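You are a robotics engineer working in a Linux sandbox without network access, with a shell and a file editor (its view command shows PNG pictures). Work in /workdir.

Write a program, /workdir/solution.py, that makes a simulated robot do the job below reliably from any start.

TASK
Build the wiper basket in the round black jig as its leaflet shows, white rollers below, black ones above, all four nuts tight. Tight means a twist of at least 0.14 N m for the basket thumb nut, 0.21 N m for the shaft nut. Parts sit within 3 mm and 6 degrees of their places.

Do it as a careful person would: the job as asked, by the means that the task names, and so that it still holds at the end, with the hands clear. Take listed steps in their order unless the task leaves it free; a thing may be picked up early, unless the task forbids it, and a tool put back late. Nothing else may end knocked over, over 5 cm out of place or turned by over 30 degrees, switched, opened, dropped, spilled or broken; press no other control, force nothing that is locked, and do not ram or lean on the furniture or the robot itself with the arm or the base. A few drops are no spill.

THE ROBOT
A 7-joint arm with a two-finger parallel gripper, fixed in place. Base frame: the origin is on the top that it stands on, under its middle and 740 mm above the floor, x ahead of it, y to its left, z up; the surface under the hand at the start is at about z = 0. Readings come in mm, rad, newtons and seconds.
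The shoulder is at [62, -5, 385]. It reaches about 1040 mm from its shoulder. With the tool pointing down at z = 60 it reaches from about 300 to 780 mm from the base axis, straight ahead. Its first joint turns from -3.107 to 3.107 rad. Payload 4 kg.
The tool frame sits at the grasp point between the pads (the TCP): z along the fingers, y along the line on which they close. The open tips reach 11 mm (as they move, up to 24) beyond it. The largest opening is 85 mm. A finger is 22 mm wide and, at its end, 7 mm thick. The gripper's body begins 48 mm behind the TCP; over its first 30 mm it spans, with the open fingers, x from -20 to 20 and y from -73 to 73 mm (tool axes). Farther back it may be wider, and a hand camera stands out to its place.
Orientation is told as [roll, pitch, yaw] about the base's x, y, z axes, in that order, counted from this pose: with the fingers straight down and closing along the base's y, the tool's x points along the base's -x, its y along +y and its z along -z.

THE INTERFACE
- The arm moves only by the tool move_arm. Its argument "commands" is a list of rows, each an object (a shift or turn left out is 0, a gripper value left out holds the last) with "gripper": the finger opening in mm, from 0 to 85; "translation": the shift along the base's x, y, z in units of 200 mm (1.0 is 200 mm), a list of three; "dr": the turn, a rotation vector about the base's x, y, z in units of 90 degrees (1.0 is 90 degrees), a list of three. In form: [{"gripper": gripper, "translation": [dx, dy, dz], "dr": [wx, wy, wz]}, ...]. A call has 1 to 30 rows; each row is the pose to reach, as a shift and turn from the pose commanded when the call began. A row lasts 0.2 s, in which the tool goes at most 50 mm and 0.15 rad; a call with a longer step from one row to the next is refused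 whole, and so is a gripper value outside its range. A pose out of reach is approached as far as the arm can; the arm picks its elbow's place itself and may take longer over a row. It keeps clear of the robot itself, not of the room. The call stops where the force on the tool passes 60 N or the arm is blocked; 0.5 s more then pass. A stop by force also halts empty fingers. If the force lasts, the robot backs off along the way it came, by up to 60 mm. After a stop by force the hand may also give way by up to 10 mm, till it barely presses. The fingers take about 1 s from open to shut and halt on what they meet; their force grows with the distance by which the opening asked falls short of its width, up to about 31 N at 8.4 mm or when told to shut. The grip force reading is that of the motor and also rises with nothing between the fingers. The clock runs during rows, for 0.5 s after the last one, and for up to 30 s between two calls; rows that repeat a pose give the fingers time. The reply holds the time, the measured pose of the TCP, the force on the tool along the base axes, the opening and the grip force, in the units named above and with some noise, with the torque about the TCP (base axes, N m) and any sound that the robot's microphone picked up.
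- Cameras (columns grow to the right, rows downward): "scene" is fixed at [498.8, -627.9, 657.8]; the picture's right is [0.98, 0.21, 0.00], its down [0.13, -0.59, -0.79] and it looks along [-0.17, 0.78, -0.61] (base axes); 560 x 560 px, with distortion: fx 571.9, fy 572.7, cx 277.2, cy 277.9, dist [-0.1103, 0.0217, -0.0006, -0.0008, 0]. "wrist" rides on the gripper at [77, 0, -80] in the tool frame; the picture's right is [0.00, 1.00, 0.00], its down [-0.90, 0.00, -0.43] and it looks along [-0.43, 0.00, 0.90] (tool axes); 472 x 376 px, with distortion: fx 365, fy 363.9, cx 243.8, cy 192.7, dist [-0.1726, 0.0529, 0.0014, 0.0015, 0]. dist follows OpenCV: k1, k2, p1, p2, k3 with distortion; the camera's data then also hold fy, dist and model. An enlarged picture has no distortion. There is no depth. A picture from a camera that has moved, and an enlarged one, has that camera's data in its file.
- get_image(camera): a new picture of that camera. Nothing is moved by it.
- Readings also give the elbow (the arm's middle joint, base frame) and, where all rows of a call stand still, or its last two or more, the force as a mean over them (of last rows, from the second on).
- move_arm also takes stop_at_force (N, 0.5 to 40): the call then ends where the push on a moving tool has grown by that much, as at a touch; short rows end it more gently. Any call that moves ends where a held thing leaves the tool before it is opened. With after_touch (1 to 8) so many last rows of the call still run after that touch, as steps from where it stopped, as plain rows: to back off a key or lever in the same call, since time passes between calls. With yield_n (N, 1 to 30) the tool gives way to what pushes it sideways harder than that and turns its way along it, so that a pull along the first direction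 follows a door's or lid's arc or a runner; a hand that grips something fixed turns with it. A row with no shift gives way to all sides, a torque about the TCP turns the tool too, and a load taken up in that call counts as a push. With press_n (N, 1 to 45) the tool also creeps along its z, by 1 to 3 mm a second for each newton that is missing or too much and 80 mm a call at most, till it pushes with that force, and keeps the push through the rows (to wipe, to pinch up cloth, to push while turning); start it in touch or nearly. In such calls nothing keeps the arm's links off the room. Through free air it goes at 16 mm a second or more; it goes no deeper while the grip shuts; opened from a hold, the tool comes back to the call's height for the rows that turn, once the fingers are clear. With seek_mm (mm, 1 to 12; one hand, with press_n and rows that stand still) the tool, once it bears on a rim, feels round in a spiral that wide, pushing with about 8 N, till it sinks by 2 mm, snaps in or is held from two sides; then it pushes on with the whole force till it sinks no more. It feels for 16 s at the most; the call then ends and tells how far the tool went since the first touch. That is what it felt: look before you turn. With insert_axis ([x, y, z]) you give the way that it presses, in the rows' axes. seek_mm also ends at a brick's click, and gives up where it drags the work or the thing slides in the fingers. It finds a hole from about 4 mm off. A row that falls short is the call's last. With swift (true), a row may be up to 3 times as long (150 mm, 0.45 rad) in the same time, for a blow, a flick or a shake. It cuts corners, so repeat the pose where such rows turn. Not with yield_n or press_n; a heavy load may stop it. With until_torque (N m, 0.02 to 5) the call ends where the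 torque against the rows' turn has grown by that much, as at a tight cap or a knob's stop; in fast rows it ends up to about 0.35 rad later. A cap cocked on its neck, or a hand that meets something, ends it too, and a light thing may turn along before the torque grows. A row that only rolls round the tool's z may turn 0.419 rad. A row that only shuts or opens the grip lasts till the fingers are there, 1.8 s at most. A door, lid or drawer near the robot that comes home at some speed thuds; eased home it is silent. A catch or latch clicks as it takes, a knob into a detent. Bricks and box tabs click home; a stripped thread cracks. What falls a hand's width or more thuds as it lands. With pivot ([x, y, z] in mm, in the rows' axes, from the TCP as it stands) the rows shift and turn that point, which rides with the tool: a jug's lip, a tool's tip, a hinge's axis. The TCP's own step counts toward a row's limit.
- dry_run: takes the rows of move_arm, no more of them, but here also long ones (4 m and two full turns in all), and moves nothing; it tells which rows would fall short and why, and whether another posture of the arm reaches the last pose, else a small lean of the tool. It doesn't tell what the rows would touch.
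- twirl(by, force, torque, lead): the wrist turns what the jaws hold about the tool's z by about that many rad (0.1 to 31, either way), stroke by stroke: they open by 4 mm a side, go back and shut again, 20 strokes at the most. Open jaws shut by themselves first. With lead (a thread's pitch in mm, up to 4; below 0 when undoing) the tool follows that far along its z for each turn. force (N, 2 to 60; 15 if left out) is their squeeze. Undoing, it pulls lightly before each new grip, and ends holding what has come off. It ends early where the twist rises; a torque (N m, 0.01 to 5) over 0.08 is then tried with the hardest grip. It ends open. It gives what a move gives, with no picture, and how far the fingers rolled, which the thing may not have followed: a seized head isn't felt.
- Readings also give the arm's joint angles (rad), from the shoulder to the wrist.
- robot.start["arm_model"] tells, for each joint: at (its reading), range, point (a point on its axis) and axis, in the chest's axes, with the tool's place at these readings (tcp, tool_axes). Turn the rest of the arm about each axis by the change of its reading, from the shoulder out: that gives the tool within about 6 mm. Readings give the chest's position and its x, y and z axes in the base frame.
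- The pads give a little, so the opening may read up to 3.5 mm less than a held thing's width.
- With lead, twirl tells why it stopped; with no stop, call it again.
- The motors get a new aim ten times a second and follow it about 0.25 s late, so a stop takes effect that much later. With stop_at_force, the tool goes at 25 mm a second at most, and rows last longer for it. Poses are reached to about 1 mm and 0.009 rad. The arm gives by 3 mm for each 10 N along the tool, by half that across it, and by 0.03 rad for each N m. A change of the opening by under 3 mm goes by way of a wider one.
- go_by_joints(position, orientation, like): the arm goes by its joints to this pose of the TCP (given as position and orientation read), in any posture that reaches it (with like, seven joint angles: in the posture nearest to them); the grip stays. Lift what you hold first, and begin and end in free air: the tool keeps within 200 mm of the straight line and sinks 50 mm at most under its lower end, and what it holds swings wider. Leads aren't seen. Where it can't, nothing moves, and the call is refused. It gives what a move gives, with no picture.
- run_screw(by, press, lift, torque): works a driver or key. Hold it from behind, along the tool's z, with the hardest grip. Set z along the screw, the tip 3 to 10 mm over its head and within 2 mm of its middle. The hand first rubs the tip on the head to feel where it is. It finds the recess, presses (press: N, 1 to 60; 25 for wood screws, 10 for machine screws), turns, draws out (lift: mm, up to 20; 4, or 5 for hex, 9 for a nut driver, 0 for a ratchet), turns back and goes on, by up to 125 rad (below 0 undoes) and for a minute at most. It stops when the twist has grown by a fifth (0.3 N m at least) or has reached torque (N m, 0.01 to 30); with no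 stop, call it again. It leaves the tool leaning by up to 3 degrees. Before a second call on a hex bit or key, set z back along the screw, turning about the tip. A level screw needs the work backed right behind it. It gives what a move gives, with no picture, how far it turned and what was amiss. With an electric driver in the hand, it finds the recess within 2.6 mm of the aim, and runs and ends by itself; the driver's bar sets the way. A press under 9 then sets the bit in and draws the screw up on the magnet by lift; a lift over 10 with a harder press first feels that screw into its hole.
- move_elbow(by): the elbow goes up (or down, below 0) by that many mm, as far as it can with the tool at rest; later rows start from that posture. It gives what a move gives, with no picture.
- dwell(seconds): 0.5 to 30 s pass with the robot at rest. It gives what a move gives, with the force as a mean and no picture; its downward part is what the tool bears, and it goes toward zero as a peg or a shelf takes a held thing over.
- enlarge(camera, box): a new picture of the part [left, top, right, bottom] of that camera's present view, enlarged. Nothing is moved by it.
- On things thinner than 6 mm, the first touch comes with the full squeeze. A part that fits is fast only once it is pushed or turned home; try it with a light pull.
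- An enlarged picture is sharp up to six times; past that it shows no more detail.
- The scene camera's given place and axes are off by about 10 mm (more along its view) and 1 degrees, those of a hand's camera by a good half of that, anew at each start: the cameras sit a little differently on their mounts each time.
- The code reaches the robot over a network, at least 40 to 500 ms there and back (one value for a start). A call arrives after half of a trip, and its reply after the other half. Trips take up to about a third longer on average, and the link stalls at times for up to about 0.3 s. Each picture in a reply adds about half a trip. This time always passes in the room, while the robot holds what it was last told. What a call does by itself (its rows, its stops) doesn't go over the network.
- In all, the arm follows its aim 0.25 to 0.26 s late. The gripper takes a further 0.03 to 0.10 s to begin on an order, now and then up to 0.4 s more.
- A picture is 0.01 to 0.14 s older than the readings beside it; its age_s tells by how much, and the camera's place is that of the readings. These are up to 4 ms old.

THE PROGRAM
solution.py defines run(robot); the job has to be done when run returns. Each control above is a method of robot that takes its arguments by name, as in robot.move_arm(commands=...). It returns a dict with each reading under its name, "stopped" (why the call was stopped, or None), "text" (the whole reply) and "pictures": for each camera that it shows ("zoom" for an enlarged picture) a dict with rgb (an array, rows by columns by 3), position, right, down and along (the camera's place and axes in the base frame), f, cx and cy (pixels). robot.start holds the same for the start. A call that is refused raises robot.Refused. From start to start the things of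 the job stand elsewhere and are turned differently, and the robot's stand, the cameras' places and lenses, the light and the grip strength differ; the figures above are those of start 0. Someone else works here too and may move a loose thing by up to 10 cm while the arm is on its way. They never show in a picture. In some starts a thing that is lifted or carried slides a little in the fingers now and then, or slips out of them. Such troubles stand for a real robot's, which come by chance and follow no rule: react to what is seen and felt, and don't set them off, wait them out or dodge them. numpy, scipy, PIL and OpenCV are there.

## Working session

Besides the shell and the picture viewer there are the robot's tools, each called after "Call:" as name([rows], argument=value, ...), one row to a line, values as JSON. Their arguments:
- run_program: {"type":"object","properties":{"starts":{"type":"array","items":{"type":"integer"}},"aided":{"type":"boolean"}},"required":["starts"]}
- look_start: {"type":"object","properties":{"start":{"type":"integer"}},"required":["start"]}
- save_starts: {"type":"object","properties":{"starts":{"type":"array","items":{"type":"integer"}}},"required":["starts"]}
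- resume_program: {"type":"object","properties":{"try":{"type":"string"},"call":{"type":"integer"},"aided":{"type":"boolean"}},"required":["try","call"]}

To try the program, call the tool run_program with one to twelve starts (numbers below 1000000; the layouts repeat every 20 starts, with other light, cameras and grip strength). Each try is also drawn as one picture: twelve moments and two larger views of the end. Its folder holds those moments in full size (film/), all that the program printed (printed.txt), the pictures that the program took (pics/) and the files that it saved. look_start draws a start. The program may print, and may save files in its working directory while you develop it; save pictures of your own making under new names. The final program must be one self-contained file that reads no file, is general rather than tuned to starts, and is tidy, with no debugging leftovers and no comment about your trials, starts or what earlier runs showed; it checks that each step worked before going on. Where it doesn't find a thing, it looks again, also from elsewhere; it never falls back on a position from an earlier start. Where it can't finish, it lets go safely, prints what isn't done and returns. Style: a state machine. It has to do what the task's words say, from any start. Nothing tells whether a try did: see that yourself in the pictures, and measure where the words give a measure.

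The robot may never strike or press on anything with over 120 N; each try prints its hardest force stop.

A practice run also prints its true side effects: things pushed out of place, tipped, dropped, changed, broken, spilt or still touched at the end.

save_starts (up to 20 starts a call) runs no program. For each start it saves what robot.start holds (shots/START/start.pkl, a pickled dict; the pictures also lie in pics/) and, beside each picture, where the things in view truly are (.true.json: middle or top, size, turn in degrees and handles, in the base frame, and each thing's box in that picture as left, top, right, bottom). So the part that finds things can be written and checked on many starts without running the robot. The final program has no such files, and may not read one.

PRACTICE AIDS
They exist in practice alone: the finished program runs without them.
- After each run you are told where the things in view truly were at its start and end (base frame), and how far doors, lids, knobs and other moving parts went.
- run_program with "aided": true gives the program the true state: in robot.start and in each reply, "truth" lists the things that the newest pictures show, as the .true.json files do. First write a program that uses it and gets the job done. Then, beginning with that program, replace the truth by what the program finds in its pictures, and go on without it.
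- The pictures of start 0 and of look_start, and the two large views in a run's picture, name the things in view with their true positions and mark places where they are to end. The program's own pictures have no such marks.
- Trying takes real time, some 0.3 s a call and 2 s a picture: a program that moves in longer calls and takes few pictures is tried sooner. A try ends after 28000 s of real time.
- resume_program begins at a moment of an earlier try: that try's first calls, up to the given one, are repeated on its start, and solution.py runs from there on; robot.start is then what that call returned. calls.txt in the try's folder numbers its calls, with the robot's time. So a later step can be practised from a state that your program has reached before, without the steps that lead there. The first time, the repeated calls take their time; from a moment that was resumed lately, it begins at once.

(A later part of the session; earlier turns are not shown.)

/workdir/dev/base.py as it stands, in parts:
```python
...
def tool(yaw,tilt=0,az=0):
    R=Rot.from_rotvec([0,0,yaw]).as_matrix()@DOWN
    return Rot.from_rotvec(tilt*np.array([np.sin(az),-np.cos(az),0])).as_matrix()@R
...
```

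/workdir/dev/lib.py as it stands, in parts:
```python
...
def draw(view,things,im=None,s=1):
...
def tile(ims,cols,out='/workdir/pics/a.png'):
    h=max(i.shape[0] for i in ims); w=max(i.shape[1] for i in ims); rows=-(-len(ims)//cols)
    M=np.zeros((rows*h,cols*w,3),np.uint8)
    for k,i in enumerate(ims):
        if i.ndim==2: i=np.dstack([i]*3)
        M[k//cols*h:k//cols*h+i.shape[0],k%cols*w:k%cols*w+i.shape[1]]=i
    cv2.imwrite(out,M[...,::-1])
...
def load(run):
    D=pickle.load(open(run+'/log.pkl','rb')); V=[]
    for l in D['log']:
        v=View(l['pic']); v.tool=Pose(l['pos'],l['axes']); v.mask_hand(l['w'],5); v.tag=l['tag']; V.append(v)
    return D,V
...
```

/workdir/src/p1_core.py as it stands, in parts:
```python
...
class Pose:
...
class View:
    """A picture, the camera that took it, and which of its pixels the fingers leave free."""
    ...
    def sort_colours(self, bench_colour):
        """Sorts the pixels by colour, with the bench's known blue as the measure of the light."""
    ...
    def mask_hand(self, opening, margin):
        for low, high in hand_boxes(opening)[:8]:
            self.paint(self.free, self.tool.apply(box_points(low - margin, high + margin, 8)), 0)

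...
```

Call:
run_program(starts=[201,207,208,210,211,215,216,219], aided=true)

```text
start 201: the program ran to its end; ended at 935 s after 464 calls; force stops 0; side effects: none; picture: runs/028_start201/film.png
truly, at the start (base frame, mm): rod cage middle [794.0, 239.0, 77.0], turned -157.0 degrees; steel spider middle [675.0, 351.0, 9.0], turned 12.0 degrees; steel spider middle [719.0, 120.0, 9.0], turned -141.0 degrees; white wiper roller middle [328.0, -110.0, 25.0], turned -51.0 degrees; white wiper roller middle [576.0, 171.0, 33.0], turned -62.0 degrees; white wiper roller middle [263.0, 182.0, 25.0], turned -52.0 degrees; black wiper roller middle [497.0, 130.0, 33.0], turned -162.0 degrees; black wiper roller middle [625.0, 116.0, 12.0], turned -119.0 degrees; black wiper roller middle [430.0, 1.0, 25.0], turned 82.0 degrees; spacer tube middle [387.0, 175.0, 19.0], turned -90.0 degrees; spreader dish middle [646.0, 38.0, 7.0], turned -117.0 degrees; basket thumb nut middle [352.0, 220.0, 8.0], turned -110.0 degrees; basket thumb nut middle [422.0, 211.0, 8.0], turned -166.0 degrees; basket thumb nut middle [510.0, 71.0, 8.0], turned -50.0 degrees; shaft nut middle [353.0, -42.0, 13.0], turned 143.0 degrees; wiper basket leaflet middle [746.0, -99.0, 133.0], turned -135.0 degrees
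truly, at the end (base frame, mm): rod cage middle [553.0, 154.0, 85.0], turned -135.0 degrees; steel spider middle [548.0, 174.0, 129.0], turned -15.0 degrees; steel spider middle [553.0, 154.0, 73.0], turned -135.0 degrees; white wiper roller middle [498.0, 150.0, 38.0], turned -11.0 degrees; white wiper roller middle [578.0, 128.0, 38.0], turned -95.0 degrees; white wiper roller middle [557.0, 209.0, 38.0], turned -65.0 degrees; black wiper roller middle [557.0, 209.0, 94.0], turned -119.0 degrees; black wiper roller middle [578.0, 129.0, 94.0], turned -122.0 degrees; black wiper roller middle [499.0, 150.0, 94.0], turned -22.0 degrees; spacer tube middle [545.0, 162.0, 101.0], turned -101.0 degrees; spreader dish middle [545.0, 162.0, 144.0], turned 160.0 degrees; basket thumb nut middle [498.0, 150.0, 140.0], turned 55.0 degrees; basket thumb nut middle [557.0, 209.0, 140.0], turned 93.0 degrees; basket thumb nut middle [578.0, 128.0, 140.0], turned -156.0 degrees; shaft nut middle [545.0, 162.0, 173.0], turned -30.0 degrees; roller peg stand middle [470.0, -67.0, 11.0], turned -135.0 degrees

start 207: the program ran to its end; ended at 808 s after 418 calls; force stops 0; side effects: none; picture: runs/028_start207/film.png
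truly, at the start (base frame, mm): rod cage middle [415.0, 763.0, 77.0], turned -153.0 degrees; steel spider middle [236.0, 623.0, 9.0], turned -12.0 degrees; steel spider middle [403.0, 596.0, 9.0], turned 96.0 degrees; white wiper roller middle [186.0, 257.0, 25.0], turned 103.0 degrees; white wiper roller middle [315.0, 142.0, 25.0], turned 179.0 degrees; white wiper roller middle [176.0, 460.0, 12.0], turned -65.0 degrees; black wiper roller middle [260.0, 493.0, 33.0], turned -142.0 degrees; black wiper roller middle [454.0, 448.0, 25.0], turned -132.0 degrees; black wiper roller middle [379.0, 432.0, 25.0], turned 43.0 degrees; spacer tube middle [310.0, 395.0, 19.0], turned -27.0 degrees; spreader dish middle [229.0, 363.0, 7.0], turned -162.0 degrees; basket thumb nut middle [121.0, 354.0, 8.0], turned -17.0 degrees; basket thumb nut middle [400.0, 161.0, 8.0], turned 173.0 degrees; basket thumb nut middle [475.0, 256.0, 8.0], turned 134.0 degrees; shaft nut middle [279.0, 259.0, 13.0], turned -8.0 degrees; roller peg stand middle [380.0, 285.0, 11.0], turned -90.0 degrees
truly, at the end (base frame, mm): rod cage middle [264.0, 490.0, 85.0], turned 149.0 degrees; steel spider middle [264.0, 511.0, 73.0], turned 29.0 degrees; steel spider middle [264.0, 491.0, 129.0], turned 149.0 degrees; white wiper roller middle [246.0, 542.0, 38.0], turned 119.0 degrees; white wiper roller middle [246.0, 460.0, 38.0], turned -165.0 degrees; white wiper roller middle [318.0, 500.0, 38.0], turned 38.0 degrees; black wiper roller middle [247.0, 543.0, 94.0], turned -129.0 degrees; black wiper roller middle [246.0, 459.0, 94.0], turned 134.0 degrees; black wiper roller middle [319.0, 500.0, 94.0], turned -16.0 degrees; spreader dish middle [270.0, 501.0, 144.0], turned -118.0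 degrees; basket thumb nut middle [318.0, 500.0, 140.0], turned 91.0 degrees; basket thumb nut middle [246.0, 459.0, 140.0], turned -6.0 degrees; basket thumb nut middle [247.0, 542.0, 140.0], turned -6.0 degrees; shaft nut middle [270.0, 500.0, 173.0], turned -155.0 degrees; roller peg stand middle [380.0, 285.0, 11.0], turned -90.0 degrees; wiper basket leaflet middle [608.0, 502.0, 133.0], turned -92.0 degrees

start 208: the program ran to its end; ended at 727 s after 406 calls; force stops 0; side effects: none; picture: runs/028_start208/film.png
truly, at the start (base frame, mm): rod cage middle [813.0, 212.0, 77.0], turned -64.0 degrees; steel spider middle [660.0, 314.0, 9.0], turned -54.0 degrees; steel spider middle [697.0, 119.0, 9.0], turned -141.0 degrees; white wiper roller middle [342.0, 158.0, 25.0], turned 3.0 degrees; white wiper roller middle [633.0, -7.0, 25.0], turned 73.0 degrees; white wiper roller middle [339.0, -109.0, 25.0], turned 151.0 degrees; black wiper roller middle [527.0, -127.0, 25.0], turned 150.0 degrees; black wiper roller middle [520.0, 192.0, 33.0], turned -160.0 degrees; black wiper roller middle [597.0, -57.0, 25.0], turned -30.0 degrees; spacer tube middle [421.0, 201.0, 19.0], turned 5.0 degrees; spreader dish middle [583.0, 44.0, 7.0], turned 60.0 degrees; basket thumb nut middle [435.0, 85.0, 8.0], turned -47.0 degrees; basket thumb nut middle [396.0, 32.0, 8.0], turned -91.0 degrees; basket thumb nut middle [287.0, 130.0, 8.0], turned -34.0 degrees; shaft nut middle [330.0, 26.0, 13.0], turned 36.0 degrees
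truly, at the end (base frame, mm): rod cage middle [548.0, 175.0, 85.0], turned -15.0 degrees; steel spider middle [548.0, 175.0, 129.0], turned -16.0 degrees; steel spider middle [553.0, 155.0, 73.0], turned -135.0 degrees; white wiper roller middle [558.0, 210.0, 38.0], turned 5.0 degrees; white wiper roller middle [579.0, 129.0, 38.0], turned -42.0 degrees; white wiper roller middle [498.0, 151.0, 38.0], turned -167.0 degrees; black wiper roller middle [498.0, 152.0, 94.0], turned -145.0 degrees; black wiper roller middle [578.0, 130.0, 94.0], turned 158.0 degrees; black wiper roller middle [557.0, 210.0, 94.0], turned -99.0 degrees; spreader dish middle [545.0, 164.0, 144.0], turned 131.0 degrees; basket thumb nut middle [579.0, 129.0, 140.0], turned 84.0 degrees; basket thumb nut middle [558.0, 210.0, 140.0], turned 165.0 degrees; basket thumb nut middle [498.0, 151.0, 140.0], turned 138.0 degrees; shaft nut middle [545.0, 163.0, 173.0], turned -126.0 degrees; roller peg stand middle [470.0, -67.0, 11.0], turned -135.0 degrees; wiper basket leaflet middle [770.0, -80.0, 133.0], turned -135.0 degrees

start 210: the program ran to its end; ended at 803 s after 427 calls; force stops 0; side effects: none; picture: runs/028_start210/film.png
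truly, at the start (base frame, mm): rod cage middle [826.0, 296.0, 77.0], turned 88.0 degrees; steel spider middle [484.0, 326.0, 9.0], turned 116.0 degrees; steel spider middle [736.0, 171.0, 9.0], turned -149.0 degrees; white wiper roller middle [573.0, 25.0, 25.0], turned 11.0 degrees; white wiper roller middle [554.0, 206.0, 33.0], turned 29.0 degrees; white wiper roller middle [355.0, -75.0, 25.0], turned 56.0 degrees; black wiper roller middle [320.0, -15.0, 25.0], turned -18.0 degrees; black wiper roller middle [453.0, 108.0, 25.0], turned 73.0 degrees; black wiper roller middle [574.0, 134.0, 33.0], turned 28.0 degrees; spacer tube middle [621.0, 193.0, 19.0], turned 108.0 degrees; spreader dish middle [637.0, 288.0, 7.0], turned -167.0 degrees; basket thumb nut middle [521.0, 78.0, 8.0], turned -95.0 degrees; basket thumb nut middle [424.0, 0.0, 8.0], turned 106.0 degrees; basket thumb nut middle [625.0, 53.0, 8.0], turned -148.0 degrees; shaft nut middle [531.0, -135.0, 13.0], turned -52.0 degrees; roller peg stand middle [470.0, -67.0, 11.0], turned -135.0 degrees
truly, at the end (base frame, mm): rod cage middle [534.0, 160.0, 85.0], turned 105.0 degrees; steel spider middle [534.0, 161.0, 73.0], turned 104.0 degrees; steel spider middle [554.0, 155.0, 129.0], turned -135.0 degrees; white wiper roller middle [558.0, 210.0, 38.0], turned 41.0 degrees; white wiper roller middle [579.0, 129.0, 38.0], turned 8.0 degrees; white wiper roller middle [499.0, 152.0, 38.0], turned 138.0 degrees; black wiper roller middle [499.0, 151.0, 94.0], turned 0.0 degrees; black wiper roller middle [579.0, 129.0, 94.0], turned -18.0 degrees; black wiper roller middle [558.0, 210.0, 94.0], turned 61.0 degrees; spreader dish middle [545.0, 163.0, 144.0], turned -163.0 degrees;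 basket thumb nut middle [579.0, 129.0, 140.0], turned 32.0 degrees; basket thumb nut middle [499.0, 151.0, 140.0], turned -160.0 degrees; basket thumb nut middle [558.0, 210.0, 140.0], turned -155.0 degrees; shaft nut middle [545.0, 163.0, 173.0], turned -157.0 degrees; wiper basket leaflet middle [777.0, -70.0, 133.0], turned -135.0 degrees; roller peg stand middle [470.0, -67.0, 11.0], turned -135.0 degrees

start 211: the program ran to its end; ended at 738 s after 409 calls; force stops 0; side effects: none; picture: runs/028_start211/film.png
truly, at the start (base frame, mm): rod cage middle [816.0, 287.0, 77.0], turned 58.0 degrees; steel spider middle [571.0, 274.0, 9.0], turned -15.0 degrees; steel spider middle [722.0, 142.0, 9.0], turned -135.0 degrees; white wiper roller middle [268.0, 189.0, 25.0], turned 92.0 degrees; white wiper roller middle [484.0, 160.0, 33.0], turned 67.0 degrees; white wiper roller middle [371.0, 162.0, 25.0], turned 100.0 degrees; black wiper roller middle [305.0, -26.0, 25.0], turned 140.0 degrees; black wiper roller middle [439.0, -187.0, 25.0], turned 176.0 degrees; black wiper roller middle [585.0, -42.0, 25.0], turned -128.0 degrees; spacer tube middle [283.0, 111.0, 19.0], turned -53.0 degrees; spreader dish middle [571.0, 51.0, 7.0], turned 46.0 degrees; basket thumb nut middle [382.0, 70.0, 8.0], turned -29.0 degrees; basket thumb nut middle [628.0, 96.0, 8.0], turned 88.0 degrees; basket thumb nut middle [416.0, 129.0, 8.0], turned -175.0 degrees; shaft nut middle [425.0, 242.0, 13.0], turned 112.0 degrees
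truly, at the end (base frame, mm): rod cage middle [533.0, 159.0, 85.0], turned 105.0 degrees; steel spider middle [548.0, 174.0, 73.0], turned -15.0 degrees; steel spider middle [553.0, 154.0, 129.0], turned -135.0 degrees; white wiper roller middle [499.0, 150.0, 38.0], turned 99.0 degrees; white wiper roller middle [579.0, 128.0, 38.0], turned 38.0 degrees; white wiper roller middle [558.0, 208.0, 38.0], turned 108.0 degrees; black wiper roller middle [557.0, 208.0, 94.0], turned 176.0 degrees; black wiper roller middle [498.0, 151.0, 94.0], turned -155.0 degrees; black wiper roller middle [579.0, 128.0, 94.0], turned 120.0 degrees; spacer tube middle [545.0, 162.0, 101.0], turned -63.0 degrees; spreader dish middle [545.0, 163.0, 144.0], turned 3.0 degrees; basket thumb nut middle [498.0, 150.0, 140.0], turned 158.0 degrees; basket thumb nut middle [557.0, 209.0, 140.0], turned -16.0 degrees; basket thumb nut middle [578.0, 128.0, 140.0], turned -81.0 degrees; shaft nut middle [545.0, 162.0, 173.0], turned -78.0 degrees; wiper basket leaflet middle [777.0, -69.0, 133.0], turned -135.0 degrees

start 215: the program ran to its end; ended at 881 s after 408 calls; force stops 0; side effects: none; picture: runs/028_start215/film.png
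truly, at the start (base frame, mm): rod cage middle [406.0, 747.0, 77.0], turned 52.0 degrees; steel spider middle [152.0, 596.0, 9.0], turned 63.0 degrees; steel spider middle [316.0, 544.0, 9.0], turned 68.0 degrees; white wiper roller middle [391.0, 325.0, 25.0], turned -79.0 degrees; white wiper roller middle [197.0, 482.0, 25.0], turned 26.0 degrees; white wiper roller middle [295.0, 134.0, 25.0], turned -62.0 degrees; black wiper roller middle [441.0, 40.0, 25.0], turned 123.0 degrees; black wiper roller middle [303.0, 36.0, 25.0], turned 47.0 degrees; black wiper roller middle [443.0, 136.0, 25.0], turned 40.0 degrees; spacer tube middle [350.0, 83.0, 19.0], turned -153.0 degrees; spreader dish middle [411.0, 405.0, 7.0], turned -15.0 degrees; basket thumb nut middle [170.0, 352.0, 8.0], turned -117.0 degrees; basket thumb nut middle [289.0, 316.0, 8.0], turned 44.0 degrees; basket thumb nut middle [270.0, 215.0, 8.0], turned 176.0 degrees; shaft nut middle [205.0, 298.0, 13.0], turned 34.0 degrees
truly, at the end (base frame, mm): rod cage middle [264.0, 411.0, 85.0], turned 30.0 degrees; steel spider middle [264.0, 412.0, 129.0], turned 29.0 degrees; steel spider middle [264.0, 391.0, 73.0], turned 150.0 degrees; white wiper roller middle [246.0, 442.0, 38.0], turned -53.0 degrees; white wiper roller middle [318.0, 401.0, 38.0], turned -58.0 degrees; white wiper roller middle [245.0, 359.0, 38.0], turned 57.0 degrees; black wiper roller middle [246.0, 360.0, 94.0], turned 127.0 degrees; black wiper roller middle [246.0, 443.0, 94.0], turned 41.0 degrees; black wiper roller middle [318.0, 401.0, 94.0], turned 74.0 degrees; spreader dish middle [270.0, 401.0, 144.0], turned 11.0 degrees; basket thumb nut middle [318.0, 400.0, 140.0], turned -86.0 degrees; basket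 thumb nut middle [246.0, 442.0, 140.0], turned 55.0 degrees; basket thumb nut middle [246.0, 359.0, 140.0], turned 27.0 degrees; shaft nut middle [270.0, 401.0, 173.0], turned -167.0 degrees; wiper basket leaflet middle [598.0, 396.0, 133.0], turned -90.0 degrees; roller peg stand middle [380.0, 185.0, 11.0], turned -90.0 degrees

start 216: the program ran to its end; ended at 936 s after 519 calls; force stops 0; side effects: none; picture: runs/028_start216/film.png
truly, at the start (base frame, mm): rod cage middle [829.0, 337.0, 77.0], turned -149.0 degrees; steel spider middle [566.0, 364.0, 9.0], turned 158.0 degrees; steel spider middle [652.0, 178.0, 9.0], turned -110.0 degrees; white wiper roller middle [491.0, 106.0, 12.0], turned -15.0 degrees; white wiper roller middle [351.0, -129.0, 25.0], turned -59.0 degrees; white wiper roller middle [460.0, 184.0, 33.0], turned -104.0 degrees; black wiper roller middle [256.0, 155.0, 25.0], turned -148.0 degrees; black wiper roller middle [263.0, 47.0, 25.0], turned 116.0 degrees; black wiper roller middle [478.0, 41.0, 33.0], turned 88.0 degrees; spacer tube middle [532.0, 65.0, 19.0], turned 37.0 degrees; spreader dish middle [763.0, 230.0, 7.0], turned 51.0 degrees; basket thumb nut middle [420.0, -143.0, 8.0], turned -13.0 degrees; basket thumb nut middle [513.0, 287.0, 8.0], turned -57.0 degrees; basket thumb nut middle [424.0, 120.0, 8.0], turned -148.0 degrees; shaft nut middle [342.0, 60.0, 13.0], turned 130.0 degrees; roller peg stand middle [431.0, 11.0, 11.0], turned -142.0 degrees
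truly, at the end (base frame, mm): rod cage middle [517.0, 190.0, 85.0], turned -135.0 degrees; steel spider middle [518.0, 191.0, 129.0], turned -135.0 degrees; steel spider middle [517.0, 190.0, 73.0], turned -136.0 degrees; white wiper roller middle [522.0, 245.0, 38.0], turned 102.0 degrees; white wiper roller middle [462.0, 186.0, 38.0], turned -20.0 degrees; white wiper roller middle [543.0, 165.0, 38.0], turned -136.0 degrees; black wiper roller middle [522.0, 245.0, 94.0], turned -143.0 degrees; black wiper roller middle [463.0, 187.0, 94.0], turned 118.0 degrees; black wiper roller middle [543.0, 165.0, 94.0], turned 80.0 degrees; spreader dish middle [509.0, 199.0, 144.0], turned 48.0 degrees; basket thumb nut middle [463.0, 186.0, 140.0], turned 131.0 degrees; basket thumb nut middle [522.0, 245.0, 140.0], turned 83.0 degrees; basket thumb nut middle [543.0, 164.0, 140.0], turned -94.0 degrees; shaft nut middle [509.0, 198.0, 173.0], turned 1.0 degrees; roller peg stand middle [431.0, 11.0, 11.0], turned -142.0 degrees; wiper basket leaflet middle [731.0, -58.0, 133.0], turned -134.0 degrees

start 219: the program ran to its end; ended at 1224 s after 589 calls; force stops 0; side effects: none; picture: runs/028_start219/film.png
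truly, at the start (base frame, mm): rod cage middle [774.0, 254.0, 77.0], turned -128.0 degrees; steel spider middle [520.0, 356.0, 9.0], turned -146.0 degrees; steel spider middle [685.0, 150.0, 9.0], turned -126.0 degrees; white wiper roller middle [346.0, 16.0, 25.0], turned -90.0 degrees; white wiper roller middle [380.0, 51.0, 25.0], turned 138.0 degrees; white wiper roller middle [463.0, -60.0, 33.0], turned 27.0 degrees; black wiper roller middle [258.0, -128.0, 25.0], turned 75.0 degrees; black wiper roller middle [559.0, 244.0, 25.0], turned -52.0 degrees; black wiper roller middle [333.0, -148.0, 25.0], turned 148.0 degrees; spacer tube middle [437.0, -137.0, 19.0], turned 40.0 degrees; spreader dish middle [550.0, 45.0, 7.0], turned -65.0 degrees; basket thumb nut middle [589.0, 299.0, 8.0], turned -46.0 degrees; basket thumb nut middle [440.0, 275.0, 8.0], turned 123.0 degrees; basket thumb nut middle [219.0, 109.0, 8.0], turned -139.0 degrees; shaft nut middle [395.0, 216.0, 13.0], turned -130.0 degrees; wiper basket leaflet middle [698.0, -95.0, 133.0], turned -136.0 degrees
truly, at the end (base frame, mm): rod cage middle [482.0, 155.0, 85.0], turned -135.0 degrees; steel spider middle [482.0, 155.0, 129.0], turned -135.0 degrees; steel spider middle [482.0, 156.0, 73.0], turned -135.0 degrees; white wiper roller middle [508.0, 129.0, 38.0], turned -95.0 degrees; white wiper roller middle [428.0, 151.0, 38.0], turned -166.0 degrees; white wiper roller middle [486.0, 210.0, 38.0], turned 69.0 degrees; black wiper roller middle [428.0, 151.0, 94.0], turned 51.0 degrees; black wiper roller middle [508.0, 130.0, 94.0], turned -128.0 degrees; black wiper roller middle [487.0, 210.0, 94.0], turned 178.0 degrees; spreader dish middle [474.0, 163.0, 144.0], turned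 -32.0 degrees; basket thumb nut middle [486.0, 210.0, 140.0], turned -172.0 degrees; basket thumb nut middle [508.0, 130.0, 140.0], turned 169.0 degrees; basket thumb nut middle [427.0, 151.0, 140.0], turned 158.0 degrees; shaft nut middle [474.0, 163.0, 173.0], turned -60.0 degrees; roller peg stand middle [400.0, -67.0, 11.0], turned -135.0 degrees; wiper basket leaflet middle [698.0, -95.0, 133.0], turned -136.0 degrees
```

```bash
cd /workdir; cat dev/brief.sh; for s in 201 207 208 210 211 215 216 219; do echo "=== $s"; grep -v "^\s\|^\[\|^fitted\|^$" runs/028_start$s/printed.txt; grep -h "on_tool" runs/028_start$s/printed.txt; grep -h "offset" runs/028_start$s/printed.txt | tail -1; grep -h "held" runs/028_start$s/printed.txt | sed -n 3p;  grep -h "sound\|go_by" runs/028_start$s/printed.txt | cut -c1-220; done
```

```text
#!/bin/sh
# setbacks and milestones of a run
grep -v '^\s*$' $1/printed.txt | awk '/^\[/{t=$1" "$4" "$5" "$6" "$7} /^[a-zA-Z]/{print t, $0}' | cut -c1-${2:-170}
=== 201
mode 17 {'quick': True}
The basket is built and all four nuts are tight.
    on_tool [ 76.86   0.09 -80.07]
    offset [-0.21  0.14  0.58]
    held [15.17  0.22 36.12] axis [-70.26  -0.11 -71.16] 0.87 w 23.2 38.2 
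=== 207
mode 10 {'quick': True}
The basket is built and all four nuts are tight.
    on_tool [ 76.91  -0.05 -80.14]
    offset [0.4  0.47 0.4 ]
    held [-60.29  -0.38 129.77] axis [ 46.35   0.31 -88.61] 0.68 w 12.2 24.6 
=== 208
mode 16 {'quick': True}
The basket is built and all four nuts are tight.
    on_tool [ 76.97  -0.02 -79.9 ]
    offset [-0.31  0.28  0.78]
    held [-30.29  -0.15 139.26] axis [ 23.93   0.28 -97.1 ] 0.78 w 12.1 36.5 
=== 210
mode 1 {'quick': True}
The basket is built and all four nuts are tight.
    on_tool [ 76.99  -0.08 -80.27]
    offset [-0.68  0.02  0.47]
    held [-58.02  -0.18 129.27] axis [ 46.01   0.19 -88.79] 0.76 w 12.0 26.8 
=== 211
mode 5 {'quick': True}
The basket is built and all four nuts are tight.
    on_tool [ 76.82   0.02 -79.88]
    offset [-0.5  -0.16  0.73]
    held [-44.33   0.36 135.61] axis [ 35.45   0.14 -93.51] 0.82 w 12.1 43.1 
=== 215
mode 2 {'quick': True}
The basket is built and all four nuts are tight.
    on_tool [ 76.92   0.05 -79.98]
    offset [-0.05  0.46  0.54]
    held [-0.35 -0.17 57.02] axis [  -0.22    0.24 -100.  ] 0.86 w 23.8 39.3 
=== 216
mode 1 {'quick': True}
the spider sits 4 mm above its seat
approach: the spider cannot be gripped where it is
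The basket is built and all four nuts are tight.
    on_tool [ 77.07  -0.04 -79.67]
    offset [ 0.27 -0.01  0.94]
    held [-58.54  -0.25 129.56] axis [ 46.32   0.07 -88.62] 0.79 w 12.1 44.9 
=== 219
mode 17 {'quick': True}
judge_grip: the white roller has slipped out of the fingers
the white roller has fallen
grasp: the arm did not get there (out of reach)
judge_grip: the thumb nut has slipped out of the fingers
the thumb nut has fallen
The basket is built and all four nuts are tight.
    on_tool [ 76.8    0.   -80.02]
    offset [-0.03  0.49  0.44]
    held [-0.58  0.2  56.58] axis [  -0.57   -0.03 -100.  ] 0.65 w 9.7 1.0 
```

View /workdir/runs/028_start219/film.png

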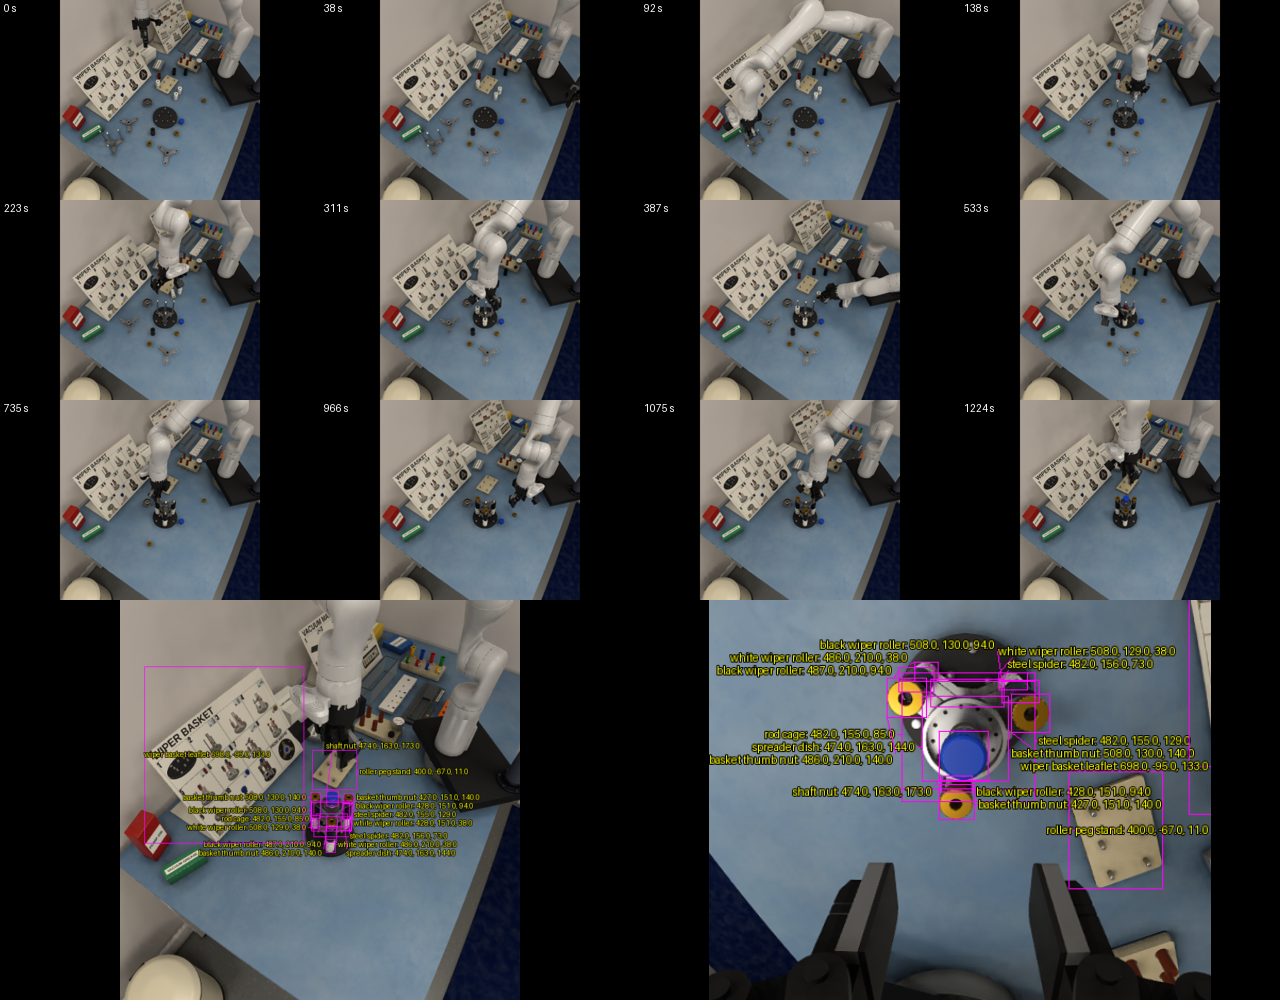

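```bash
cd /workdir; grep -v '^\s*$' runs/028_start216/printed.txt | grep -n -B22 -A32 "sits 4 mm" | cut -c1-330
```

```text
100-[283s real 470 call 165 pic 37] insert 
101-      move 6 [463.7, 185.9, 90.7] [-2.5, -1.0, 0.8] 23.7  []
102-[292s real 483 call 168 pic 37] confirm 
103-fitted: white roller
104-    fits 0.90 0.91 0.57 0.51 0.44 0.46 max of rest 0.91
105-[300s real 493 call 173 pic 39] choose 
106-    spider [641.3  182.37   8.38] lean 0.00 
107-[300s real 493 call 173 pic 39] approach 
108-    check 1 views 0.73 [-0.16  0.39 -0.03] lean 0.00
109-    plan r 609 z 29.9 twist 0.42 tilt 0.00 0.00 cost 3 w 24+18  [[652.0, 178.0, 9.0], 0]
110-[306s real 500 call 177 pic 40] grasp 
111-      move 8 [640.9, 183.3, 30.8] [0.3, 0.4, -0.3] 42.4  []
112-    held [-1.43 -0.22 31.05] axis [   0.51    0.12 -100.  ] 0.86 w 23.6 45.0 
113-[316s real 510 call 183 pic 41] judge_grip 
114-    plan r 493 z 123.6 twist -0.13 tilt -0.00 -0.00 cost 56 w 24+10  
115-[316s real 511 call 184 pic 41] align 
116-    offset [0.39 0.18 0.93]
117-    held [-1.41 -0.2  30.95] axis [   0.28    0.2  -100.  ] 0.84 w 23.6 44.9 
118-    cage [0.58 0.5 ] -0.001 0.71
119-[323s real 520 call 188 pic 42] insert 
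120-      move 6 [509.5, 198.3, 122.5] [2.2, 0.7, -1.9] 23.6  []
121-[330s real 530 call 191 pic 42] confirm 
122:the spider sits 4 mm above its seat
123-    fits 0.38 0.54 0.50 0.32 0.27 0.28 max of rest 0.54
124-[337s real 539 call 196 pic 44] take_off 
125-[337s real 539 call 196 pic 44] approach 
126-approach: the spider cannot be gripped where it is
127-[337s real 545 call 196 pic 44] recover 
128-[345s real 549 call 197 pic 44] confirm 
129-fitted: spider
130-    fits 0.58 0.57 0.36 0.26 0.28 0.27 max of rest 0.57
131-[351s real 558 call 201 pic 46] choose 
132-[351s real 558 call 201 pic 46] survey 
133-      move_elbow [294.3, 35.2, 734.2] [0.18, 0.602, -0.374, 1.564, 0.246, 1.023, -0.51] [508.0, 198.0, 260.2] None
134-    black r 0.78 [478  42  33] | thumb n 0.82 [513 288   8] | shaft n 0.84 [342  61  13] | spreade 0.86 [764 231   6] | black r 0.89 [262  47  25] | black r 0.90 [256 156  25] | spider 0.90 [571 376   9] | thumb n 0.92 [ 420 -142    8] | spacer  0.93 [533  66  19] | thumb n 0.94 [424 121   8]
135-[396s real 643 call 226 pic 58] choose 
136-    spacer tube [532.57  65.58  19.34] lean 0.01 
137-[396s real 643 call 226 pic 58] approach 
138-    check 1 views 0.69 [-0.07  0.1  -0.01] lean 0.01
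139-    plan r 477 z 45.5 twist -0.00 tilt 0.00 0.00 cost 3 w 22+18  [[532.0, 65.0, 19.0], 0]
140-[431s real 664 call 230 pic 59] grasp 
141-      move 8 [532.0, 65.4, 44.9] [-0.2, 0.5, -0.2] 40.3  []
142-    held [ 0.22 -0.18 46.01] axis [   0.81   -0.08 -100.  ] 0.79 w 21.9 44.9 
143-[440s real 671 call 235 pic 60] judge_grip 
144-    plan r 492 z 127.5 twist 0.11 tilt 0.00 -0.01 cost 0 w 22+10  
145-[440s real 672 call 236 pic 60] align 
146-    offset [0.22 0.08 0.82]
147-    held [ 0.09 -0.26 46.31] axis [   0.89    0.01 -100.  ] 0.88 w 21.9 44.2 
148-    cage [0.03 0.34] -0.004 0.48
149-[452s real 687 call 245 pic 61] insert 
150-      move 6 [509.2, 198.1, 127.2] [-1.1, 0.5, -0.3] 21.9  []
151-[460s real 698 call 248 pic 61] confirm 
152-      move_elbow [311.9, 55.5, 719.1] [0.237, 0.665, -0.276, 1.63, 0.22, 0.876, -0.072] [509.3, 197.5, 207.8] None
153-fitted: spacer tube
154-    fits 0.88 0.56 0.51 0.38 0.30 0.25 max of rest 0.56
```

```bash
cd /workdir; grep -v '^\s*$' runs/028_start219/printed.txt | grep -n -B18 -A22 "did not get there" | cut -c1-330
```

```text
76-[297s real 466 call 133 pic 40] insert 
77-      move 6 [485.7, 207.9, 91.6] [-0.7, 0.4, -0.8] 23.8  []
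78-[306s real 477 call 136 pic 40] confirm 
79-fitted: white roller
80-    fits 0.93 0.93 0.52 0.47 0.44 0.38 max of rest 0.93
81-[314s real 486 call 141 pic 42] choose 
82-    white roller [386.63  18.13  12.04] lean 1.57 
83-[314s real 486 call 141 pic 42] approach 
84-    check 1 views 0.71 [ 0.27  0.03 -0.02] lean 1.57
85-    plan r 328 z 27.6 twist 1.45 tilt 0.00 0.00 cost 200 w 24+18  [[387.0, 18.0, 12.0], 90]
86-[322s real 498 call 145 pic 43] grasp 
87-      move 8 [387.8, 18.3, 29.8] [-0.2, 1.1, 3.8] 42.5  []
88-      move None [389.6, 17.6, 29.0] [1.9, 0.5, 10.7] 43.7  []
89-      move None [387.7, 18.0, 29.1] [1.8, -0.5, 13.8] 43.7  []
90-      move None [388.9, 17.6, 28.5] [3.8, 0.7, 14.6] 43.9  []
91-      move None [387.7, 17.7, 29.0] [2.6, 0.7, 16.3] 43.9  []
92-      move None [389.7, 17.5, 27.7] [6.1, 1.0, 21.9] 44.8  []
93-      move None [386.8, 17.8, 30.3] [1.7, 0.8, 26.0] 23.1  []
94:grasp: the arm did not get there (out of reach)
95-[341s real 515 call 156 pic 44] recover 
96-    held [-23.91   0.1   18.63] axis [100.    -0.    -0.12] 0.81 w 23.1 36.4 
97-[342s real 519 call 158 pic 45] judge_grip 
98-[342s real 519 call 158 pic 45] set_down 
99-      move 3 [374.2, 74.7, 30.5] [0.0, 0.0, 0.2] 23.1 stopped in row 6: the force on the tool changed by []
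100-    plan r 323 z 30.6 twist 2.12 tilt -0.00 -0.00 cost 427 w 24+10 lean 1.57 
101-[356s real 538 call 166 pic 46] choose 
102-    white roller [373.36  75.75  12.  ] lean 1.57 
103-[356s real 538 call 166 pic 46] approach 
104-    check 1 views 0.66 [-0.25 -0.18 -0.01] lean 1.57
105-    plan r 317 z 26.4 twist -1.04 tilt -0.67 -0.39 cost 11 w 24+18  [[373.0, 76.0, 12.0], 90]
106-[366s real 548 call 171 pic 47] grasp 
107-      move 8 [365.2, 81.5, 24.7] [0.2, -0.1, -0.2] 41.7  []
108-    held [15.36  0.13 35.24] axis [-71.29  -0.04 -70.12] 0.92 w 23.3 37.2 
109-[378s real 558 call 177 pic 48] judge_grip 
110-[378s real 558 call 177 pic 48] set_down 
111-      move 3 [363.6, 84.3, 36.2] [-0.7, -0.5, 1.2] 23.3 stopped in row 6: the force on the tool changed by []
112-    plan r 315 z 35.7 twist 2.08 tilt -0.69 -0.39 cost -51 w 24+10 lean 0.00 
113-[394s real 580 call 185 pic 49] choose 
114-    white roller [373.76  74.53  25.  ] lean 0.00 
115-[394s real 580 call 185 pic 49] approach 
116-    check 1 views 0.66 [-0.69 -0.48  0.02] lean 0.00
```

```bash
cd /workdir; cat dev/t7.py dev/lib.py; sed -n 143,160p runs/028_start219/calls.txt; cat src/p4_plan.py
```

```text
exec(open('dev/lib.py').read())
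def getview(D,n):
    v=[v for v in D['views'] if v['n']==n][0]
    S=pickle.load(open('shots/%s/start.pkl'%D['start'],'rb'))['pictures']['wrist']
    V=View(dict(S,rgb=v['image'])); V.image=v['image'].astype(np.float32)
    V.camera=Pose(*v['cam']); V.tool=Pose(*v['tool'])
    if not v['cal']: V.camera=V.camera@Pose(*D['mount'])
    V.mask_hand(v['w'],0.7); V.sort_colours(D['bench']); V.truth=v['truth']; V.w=v['w']
    return V
def getrun(run):
    D=pickle.load(open(run+'/log.pkl','rb')); D['start']=int(run.split('start')[1].strip('/')); return D
import pickle, json, glob, time, sys
for f in sorted(glob.glob('/workdir/src/p[1-5]*.py')): exec(compile(open(f).read(),f,'exec'))
np.set_printoptions(precision=3,suppress=True,linewidth=170)
def draw(view,things,im=None,s=1):
    if im is None: im=cv2.resize(view.image.clip(0,255).astype(np.uint8),None,fx=s,fy=s,interpolation=cv2.INTER_CUBIC)
    for t in things:
        p,_=outline(t.shape,t.pose.local(view.eye))
        for u in view.project(t.pose.apply(p)):
            u=(u+.5)*s-.5
            if 0<=u[0]<im.shape[1]-1 and 0<=u[1]<im.shape[0]-1: im[int(round(u[1])),int(round(u[0]))]=(0,255,0) if s>1 else (255,0,255)
            if s>1: cv2.circle(im,(int(round(u[0])),int(round(u[1]))),1,(255,0,255),-1)
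    return im
def tile(ims,cols,out='/workdir/pics/a.png'):
    h=max(i.shape[0] for i in ims); w=max(i.shape[1] for i in ims); rows=-(-len(ims)//cols)
    M=np.zeros((rows*h,cols*w,3),np.uint8)
    for k,i in enumerate(ims):
        if i.ndim==2: i=np.dstack([i]*3)
        M[k//cols*h:k//cols*h+i.shape[0],k%cols*w:k%cols*w+i.shape[1]]=i
    cv2.imwrite(out,M[...,::-1])
NAMES={'rod cage':CAGE,'steel spider':SPIDER,'white wiper roller':WHITE_ROLLER,'black wiper roller':BLACK_ROLLER,'spacer tube':SPACER,'spreader dish':DISH,'basket thumb nut':THUMB_NUT,'shaft nut':SHAFT_NUT}
def true_things(T):
    out=[]
    for t in T:
        s=NAMES.get(t['name'])
        if s is None: continue
        c=np.array(t['centre'],float); yaw=np.radians(t['yaw'])
        if s.star: yaw+=np.pi/2; c=c-12*heading(yaw)
        th=Thing(s,standing(c-UP*s.height/2,yaw)); th.tilt=t['tilt']; out.append(th)
    return out
def load(run):
    D=pickle.load(open(run+'/log.pkl','rb')); V=[]
    for l in D['log']:
        v=View(l['pic']); v.tool=Pose(l['pos'],l['axes']); v.mask_hand(l['w'],5); v.tag=l['tag']; V.append(v)
    return D,V
def prep(run):
    D,V=load(run); J=[v for v in V if v.tag=='jig'][:4]
    if J:
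        S=[(v,fit_jig(v,spot_jig(v,D['jig'],60))) for v in J]
    else:
        S=[(v,fit_jig(v,spot_jig(v,D['jig'],60))) for v in V[2:3]]
    V=[v for v in V if v.tag!='jig']+J
    m,j=calibrate(V,S)
    for v in V: v.camera=v.camera@m
    return D,V,j,m
143 321.9 s move_arm
144 322.1 s get_image
145 325.0 s dry_run
146 327.6 s move_arm
147 329.8 s move_arm
148 331.0 s move_arm
149 332.2 s move_arm
150 333.4 s move_arm
151 334.5 s move_arm
152 335.7 s move_arm
153 336.9 s move_arm
154 338.3 s move_arm
155 338.5 s get_image
156 340.7 s move_arm
157 342.5 s move_arm
158 342.7 s get_image
159 344.6 s dry_run
160 347.8 s move_arm
# ---------------------------------------------------------------- parts in the hand

def gripping(thing, direction, pitch, width, tips):
    """The tool pose that has a resting part between the pads, with the fingertips so high over its lowest point.

    The camera is on the side of the direction, and a pitch above 0 points the fingers that way.
    """
    _, _, bottom, top, _ = thing.shape.cylinders[0]
    point = thing.pose.apply(UP * (tips + 8 if thing.upright else (bottom + top) / 2))
    axes = turn(UP * direction) @ turn([0, -pitch, 0]) @ turn(UP * np.pi) @ TOOL_DOWN
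    tool = Pose(point - axes @ pad_point(width), axes)
    lowest_tip = tool.apply([[side * 11, 0, finger_reach(width)] for side in (-1, 1)])[:, 2].min()
    floor = thing.pose.position[2] if thing.upright else thing.surface[:, 2].min()
    return tool.shifted(UP * max(floor + tips - lowest_tip, 0))


def pinched(thing, tool, width):
    """The part in the tool frame once the pads have shut on it: in their middle, and square to them."""
    shape, pose, pad = thing.shape, tool.inverse() @ thing.pose, Pose(pad_point(width))
    axis = pose.axes[:, 2]
    square = axis * ([0, 1, 0] if abs(axis[1]) > 0.7 else [1, 0, 1])
    pose = pad.nudged(np.r_[0, 0, 0, np.cross(axis, square / np.linalg.norm(square))]) @ pad.inverse() @ pose
    if shape in TUBES and pose.lean < LYING:       # of its two like ends, the one nearer the palm is called the top
        pose = pose @ Pose(UP * shape.height, turn([0, np.pi, 0]))
    return squared_up(Thing(shape, pose.shifted(-Thing(shape, pose).middle * [0, 1, 0])))


def squared_up(held):
    """A round part is spun so that it tips over about the tool's y, or about its x if it is held by its ends."""
    if held.shape.star:
        return held
    across = held.pose.axes[0 if abs(held.pose.axes[1, 2]) > 0.7 else 1]
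    return Thing(held.shape, held.pose @ standing(np.zeros(3), bearing(across) - np.pi / 2), held.score)


def measure_in_hand(held, view, on_bench):
    """The held part's pose in the tool frame as the view shows it.

    One view tells depth poorly. But a part that still rests on the bench is at a known height, and
    one that hangs between the pads can only have slid down or swung.
    """
    pad = Pose(pad_point(held.shape.grip[0]))
    down = -view.tool.axes[2] * [1, 0, 1]
    down /= np.linalg.norm(down)
    across = np.cross([0, 1, 0], down)
    spread = (1.5, 0.5, 0.15, 0.01, 0.02, 0.04) if on_bench else (0.15, 0.3, 1.0, 0.01, 0.03, 0.02)

    def in_hand(values):
        aside, y, slide, roll, pitch, spin = values
        moved = pad.nudged(np.r_[aside * across + slide * down + [0, y, 0], roll, pitch, 0])
        return moved @ pad.inverse() @ held.pose @ standing(np.zeros(3), spin)

    def fit(start):
        change, support = fit_edges(held.shape, [view], lambda values, _: view.tool @ in_hand(start + values),
                                    spread, (3, 2, 1.2, 0.8))
        return Thing(held.shape, in_hand(start + change), support)

    unit = np.eye(6)
    starts = [aside * unit[0] for aside in (-3, 3)] if on_bench else [slide * unit[2] for slide in (-3, 3, 6, 10)]
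    starts += [pitch * unit[4] for pitch in (-0.3, -0.12, 0.12, 0.3)]
    starts += [spin * unit[5] for spin in (-0.2, -0.08, 0.08, 0.2) if held.shape.star]
    best, rival = fit(np.zeros(6)), max(map(fit, starts), key=lambda thing: thing.score)
    return squared_up(rival if rival.score > best.score + 0.06 else best)


# ---------------------------------------------------------------- planning

RELEASE_ROOM = 10.0         # by which the fingers open to let a part go


@dataclass
class Option:
    """A tool pose at which a part could be gripped or let go."""
    tool: Pose
    cost: float
    width: float            # of the part between the pads
    room: float             # by which the open fingers are wider than that
    part: Pose = None       # the part's pose, where it is let go
    then: Pose = None       # the tool pose from which it would be taken up again

    @property
    def opening(self):
        return self.width + self.room

    @property
    def tools(self):
        return [self.tool, self.then] if self.then else [self.tool]


class Planner:
    """Chooses tool poses that the arm can reach and that keep the hand clear of other things."""
    AMPLE = 20.0            # more clearance than this is worth nothing
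    MOST_TILT = 1.0         # of the tool from straight down
    BODY = np.vstack([box_points(low, high, np.inf) for low, high in hand_boxes(FULLY_OPEN)[8:]])

    def __init__(self, arm, bench):
        self.arm, self.bench = arm, bench
        self.failed = []    # tool poses with which the present step went wrong

    def feasible(self, tool, rise):
        """Whether the arm reaches the pose and one above it, and the hand stays off the bench."""
        return (np.pi - tool.lean < self.MOST_TILT and tool.apply(self.BODY)[:, 2].min() > 8
                and self.arm.within_reach(tool) and self.arm.within_reach(tool.shifted(UP * rise)))

    def strain(self, tool):
        """The cost of coming near the arm's limits, or near a pose that has failed."""
        folded, stretched = np.abs(self.arm.stretch(tool) - np.array(self.arm.STRETCH))
        repeats = sum(level_distance(tool.position, other.position) < 30 and angle_between(tool, other) < 0.45
                      for other in self.failed)
        return 3 * self.arm.twist(tool) + max(25 - min(folded, stretched), 0) + 10 * max(9 - folded, 0) + 25 * repeats

    def crowding(self, tool, opening, solids, clutter):
        """The cost of coming near other things on the way down to the pose; a part must not be touched at all."""
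        gap = min(hand_gap(tool.shifted(UP * rise), opening, solids, self.AMPLE) for rise in (0, 25, 50, 80))
        if gap < 0.5:
            return np.inf
        gap = hand_gap(tool, opening, clutter, gap)
        return self.AMPLE - gap + 4 * max(5 - gap, 0) + 10 * max(-gap, 0)

    def best(self, options, solids, rise):
        """The cheapest of the options that the robot can get to, or None."""
        if not options:
            return None
        queue = [(option.cost + self.strain(option.tool), k, False) for k, option in enumerate(options)
                 if all(self.feasible(tool, rise) for tool in option.tools)]
        heapq.heapify(queue)
        clutter = self.bench.clutter_points([option.tool.position for option in options])
        refusals = 0
        while queue and refusals < 25:
            cost, k, complete = heapq.heappop(queue)
            if not complete:
                cost += sum(self.crowding(tool, options[k].opening, solids, clutter) for tool in options[k].tools)
                if cost < np.inf:
                    heapq.heappush(queue, (cost, k, True))
            elif self.arm.can_get_to(options[k].tool, rise):
                return options[k]
            else:
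                refusals += 1
        return None

    def rests(self, held, spot, turns):
        """The ways in which the held part could rest on the spot, upright ones first: lean, part and tool."""
        for lean in held.shape.leans:
            for side, k in product((1, -1) if lean == LYING else (1,), range(turns)):
                part = standing(spot, 2 * np.pi * k / turns) @ resting(held.shape, side * lean)
                yield lean, part, part @ held.pose.inverse()

    def least_lean(self, held, spot):
        """How near to upright the held part could be set down on the spot."""
        return next((lean for lean, _, tool in self.rests(held, spot, 12)
                     if self.feasible(tool, 20) and self.arm.stretch(tool) > self.arm.STRETCH[0] + 12), np.inf)

    def grasp(self, thing, seat=None):
        """How to take a part up: from straight above if it stands, else at a slant with which it can be righted.

        Where other things bar that slant, any grip will do that brings it out into the open.
        """
        shape, pose = thing.shape, thing.pose
        all_round = self.arm.azimuth(pose.position) + np.arange(-11, 12) * np.pi / 15
        along, slants = bearing(pose.axes[:, 2]) + np.array([0, np.pi]), 0.06 * np.arange(-16, 17)
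        if thing.upright:
            ways = list(product(all_round, slants[6::2], shape.grip[:1], shape.grip[1:]))
        elif pose.lean > 2.8:
            ways = list(product(all_round, slants, shape.grip[:1], [2]))
        else:
            ways = list(product(along, slants, shape.grip[:1], [2, 9]))
            if abs(pose.lean - LYING) < 0.35:
                ways += product(along + np.pi / 2, slants, [shape.height], [2, 9])
        if seat is None or not thing.upright:
            seat = at_height(self.arm.shoulder + 450 * heading(0.0), 0)
        leans, options = {}, []
        for direction, pitch, width, tips in ways:
            tool = gripping(thing, direction, pitch, width, tips)
            held = pinched(thing, tool, width)
            attitude = tuple(held.pose.axes[:, 2].round(2))
            if attitude not in leans:
                leans[attitude] = self.least_lean(held, seat)
            lean = leans[attitude]
            if thing.upright:
                cost = 50 * abs(pitch) + 15 * (abs(pitch) > 0.01) + 100 * (lean > 0)
                cost += shape.star * 15 * abs(wrap(direction - pose.yaw, THIRD / 2))
            else:
                cost = 120 * lean + 50 * abs(abs(pitch) - abs(pose.lean - lean) / 2) + 4 * tips
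            options += [Option(tool, cost + 30 - 1.5 * room, width, room) for room in (18, 9) if cost < np.inf]
        rods = thing.surface[(np.linalg.norm(SURFACE[shape][:, :2], axis=1) > 30) & (shape is CAGE)]
        return self.best(options, np.vstack([self.bench.solids(but=thing), rods]), 70)

    def fitting(self, held, step):
        """Where to let go of the held part: on its seat, or as little above it as the palm allows."""
        seat, width, solids = self.bench.seat(step), held.shape.grip[0], self.bench.solids()
        yaws = np.arange(0, 2 * np.pi - 0.01, THIRD if held.shape.star else np.pi / 12)
        options = []
        if step.pitch:
            outward = heading(self.arm.azimuth(seat.position) + np.pi / 2)
            for yaw, lean in product(yaws, (0, 0.015, 0.03, 0.05)):
                part = (seat @ standing(np.zeros(3), yaw)).nudged(np.r_[0, 0, 0, lean * outward])
                options.append(Option(part @ held.pose.inverse(), 1500 * lean, width, RELEASE_ROOM, part))
        else:
            for yaw in yaws:
                for drop in np.arange(0, step.gates[-1] - step.seat - 5, 2.0):
                    part = seat @ standing(UP * drop, yaw)
                    tool = part @ held.pose.inverse()
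                    if self.arm.within_reach(tool) and hand_gap(tool, width + RELEASE_ROOM, solids, 3.0) == 3.0:
                        options.append(Option(tool, 2 * drop, width, RELEASE_ROOM, part))
                        break
        return self.best(options, solids, min(step.gates[0] - step.seat + 30, 120))

    def parking(self, held, width):
        """Where to set the held part down: upright if that can be, else so that it can be righted from there."""
        shape, grid = held.shape, self.bench.grid
        room = ndimage.distance_transform_edt(self.bench.heights() == 0)[::3, ::3] * grid.step - shape.radius
        spots = grid.points(0)[::3, ::3]
        radius = np.linalg.norm((spots - self.arm.shoulder)[..., :2], axis=2)
        cost = 0.15 * np.linalg.norm((spots - self.arm.pose.position)[..., :2], axis=2) - np.minimum(room, 55)
        cost[(room < 20) | (radius < 320) | (radius > 640)] = np.inf
        options = []
        for _ in range(16):
            cell = np.unravel_index(np.argmin(cost), cost.shape)
            if np.isinf(cost[cell]):
                break
            for lean, part, tool in self.rests(held, spots[cell], 24):
                then = gripping(Thing(shape, part), bearing(-part.axes[:, 2]), 0.9, shape.grip[0], 2) if lean else None
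                options.append(Option(tool, cost[cell] + 300 * lean, width, RELEASE_ROOM, part, then))
            cost[np.linalg.norm(spots - spots[cell], axis=2) < 65] = np.inf
        return self.best(options, self.bench.solids(), 70)
```

```bash
cd /workdir; cat > dev/t20.py <<'EOF'
exec(open('dev/lib.py').read())
def getrun(run):
    D=pickle.load(open(run+'/log.pkl','rb')); D['run']=run; return D
def getview(D,n):
    v=[v for v in D['views'] if v['n']==n][0]
    js=sorted(glob.glob(D['run']+'/pics/*wrist.json'))
    c=json.load(open(js[0]))
    V=View(dict(c,rgb=v['image'])); V.image=v['image'].astype(np.float32)
    V.camera=Pose(*v['cam']); V.tool=Pose(*v['tool'])
    if not v['cal']: V.camera=V.camera@Pose(*D['mount'])
    V.mask_hand(v['w'],0.7); V.sort_colours(D['bench']); V.truth=v['truth']; V.w=v['w']
    return V
EOF
python3 - <<'EOF'
exec(open('dev/t20.py').read())
D=getrun('runs/028_start219'); ims=[]
for n in (43,44):
    V=getview(D,n); ims.append(draw(V,[],s=1.4))
    print(n,V.tool.position,[(t['name'],t['centre'],t['yaw'],t['tilt']) for t in V.truth if np.linalg.norm(np.array(t['centre'])-[387,18,12])<100])
D=getrun('runs/028_start216')
for n in (43,44,45,46):
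    V=getview(D,n); ims.append(draw(V,[],s=1.4))
    print(n,V.tool.position,[(t['name'],t['centre'],t['yaw'],t['tilt']) for t in V.truth if 'spider' in t['name'] or 'cage' in t['name']])
tile(ims,2)
EOF
```

```text
43 [387.264  30.032 137.118] [('white wiper roller', [387.0, 18.0, 12.0], -3.0, 90), ('roller peg stand', [400.0, -67.0, 11.0], -135.0, 0)]
44 [386.285  18.121  30.712] [('white wiper roller', [386.0, 19.0, 12.0], -4.0, 90), ('roller peg stand', [400.0, -67.0, 11.0], -135.0, 0)]
43 [509.916 199.674 207.095] [('rod cage', [517.0, 190.0, 85.0], -135.0, 0), ('steel spider', [566.0, 364.0, 9.0], 158.0, 0), ('steel spider', [516.0, 189.0, 73.0], -136.0, 0)]
44 [510.701 198.061 217.654] [('rod cage', [517.0, 190.0, 85.0], -135.0, 0), ('steel spider', [566.0, 364.0, 9.0], 158.0, 0), ('steel spider', [516.0, 189.0, 73.0], -136.0, 0)]
45 [509.449 197.863 207.765] [('rod cage', [517.0, 190.0, 85.0], -135.0, 0), ('steel spider', [566.0, 364.0, 9.0], 158.0, 0), ('steel spider', [516.0, 189.0, 73.0], -136.0, 0)]
46 [510.388 199.093 219.304] [('rod cage', [517.0, 190.0, 85.0], -135.0, 0), ('steel spider', [566.0, 364.0, 9.0], 158.0, 0), ('steel spider', [516.0, 189.0, 73.0], -136.0, 0)]
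```

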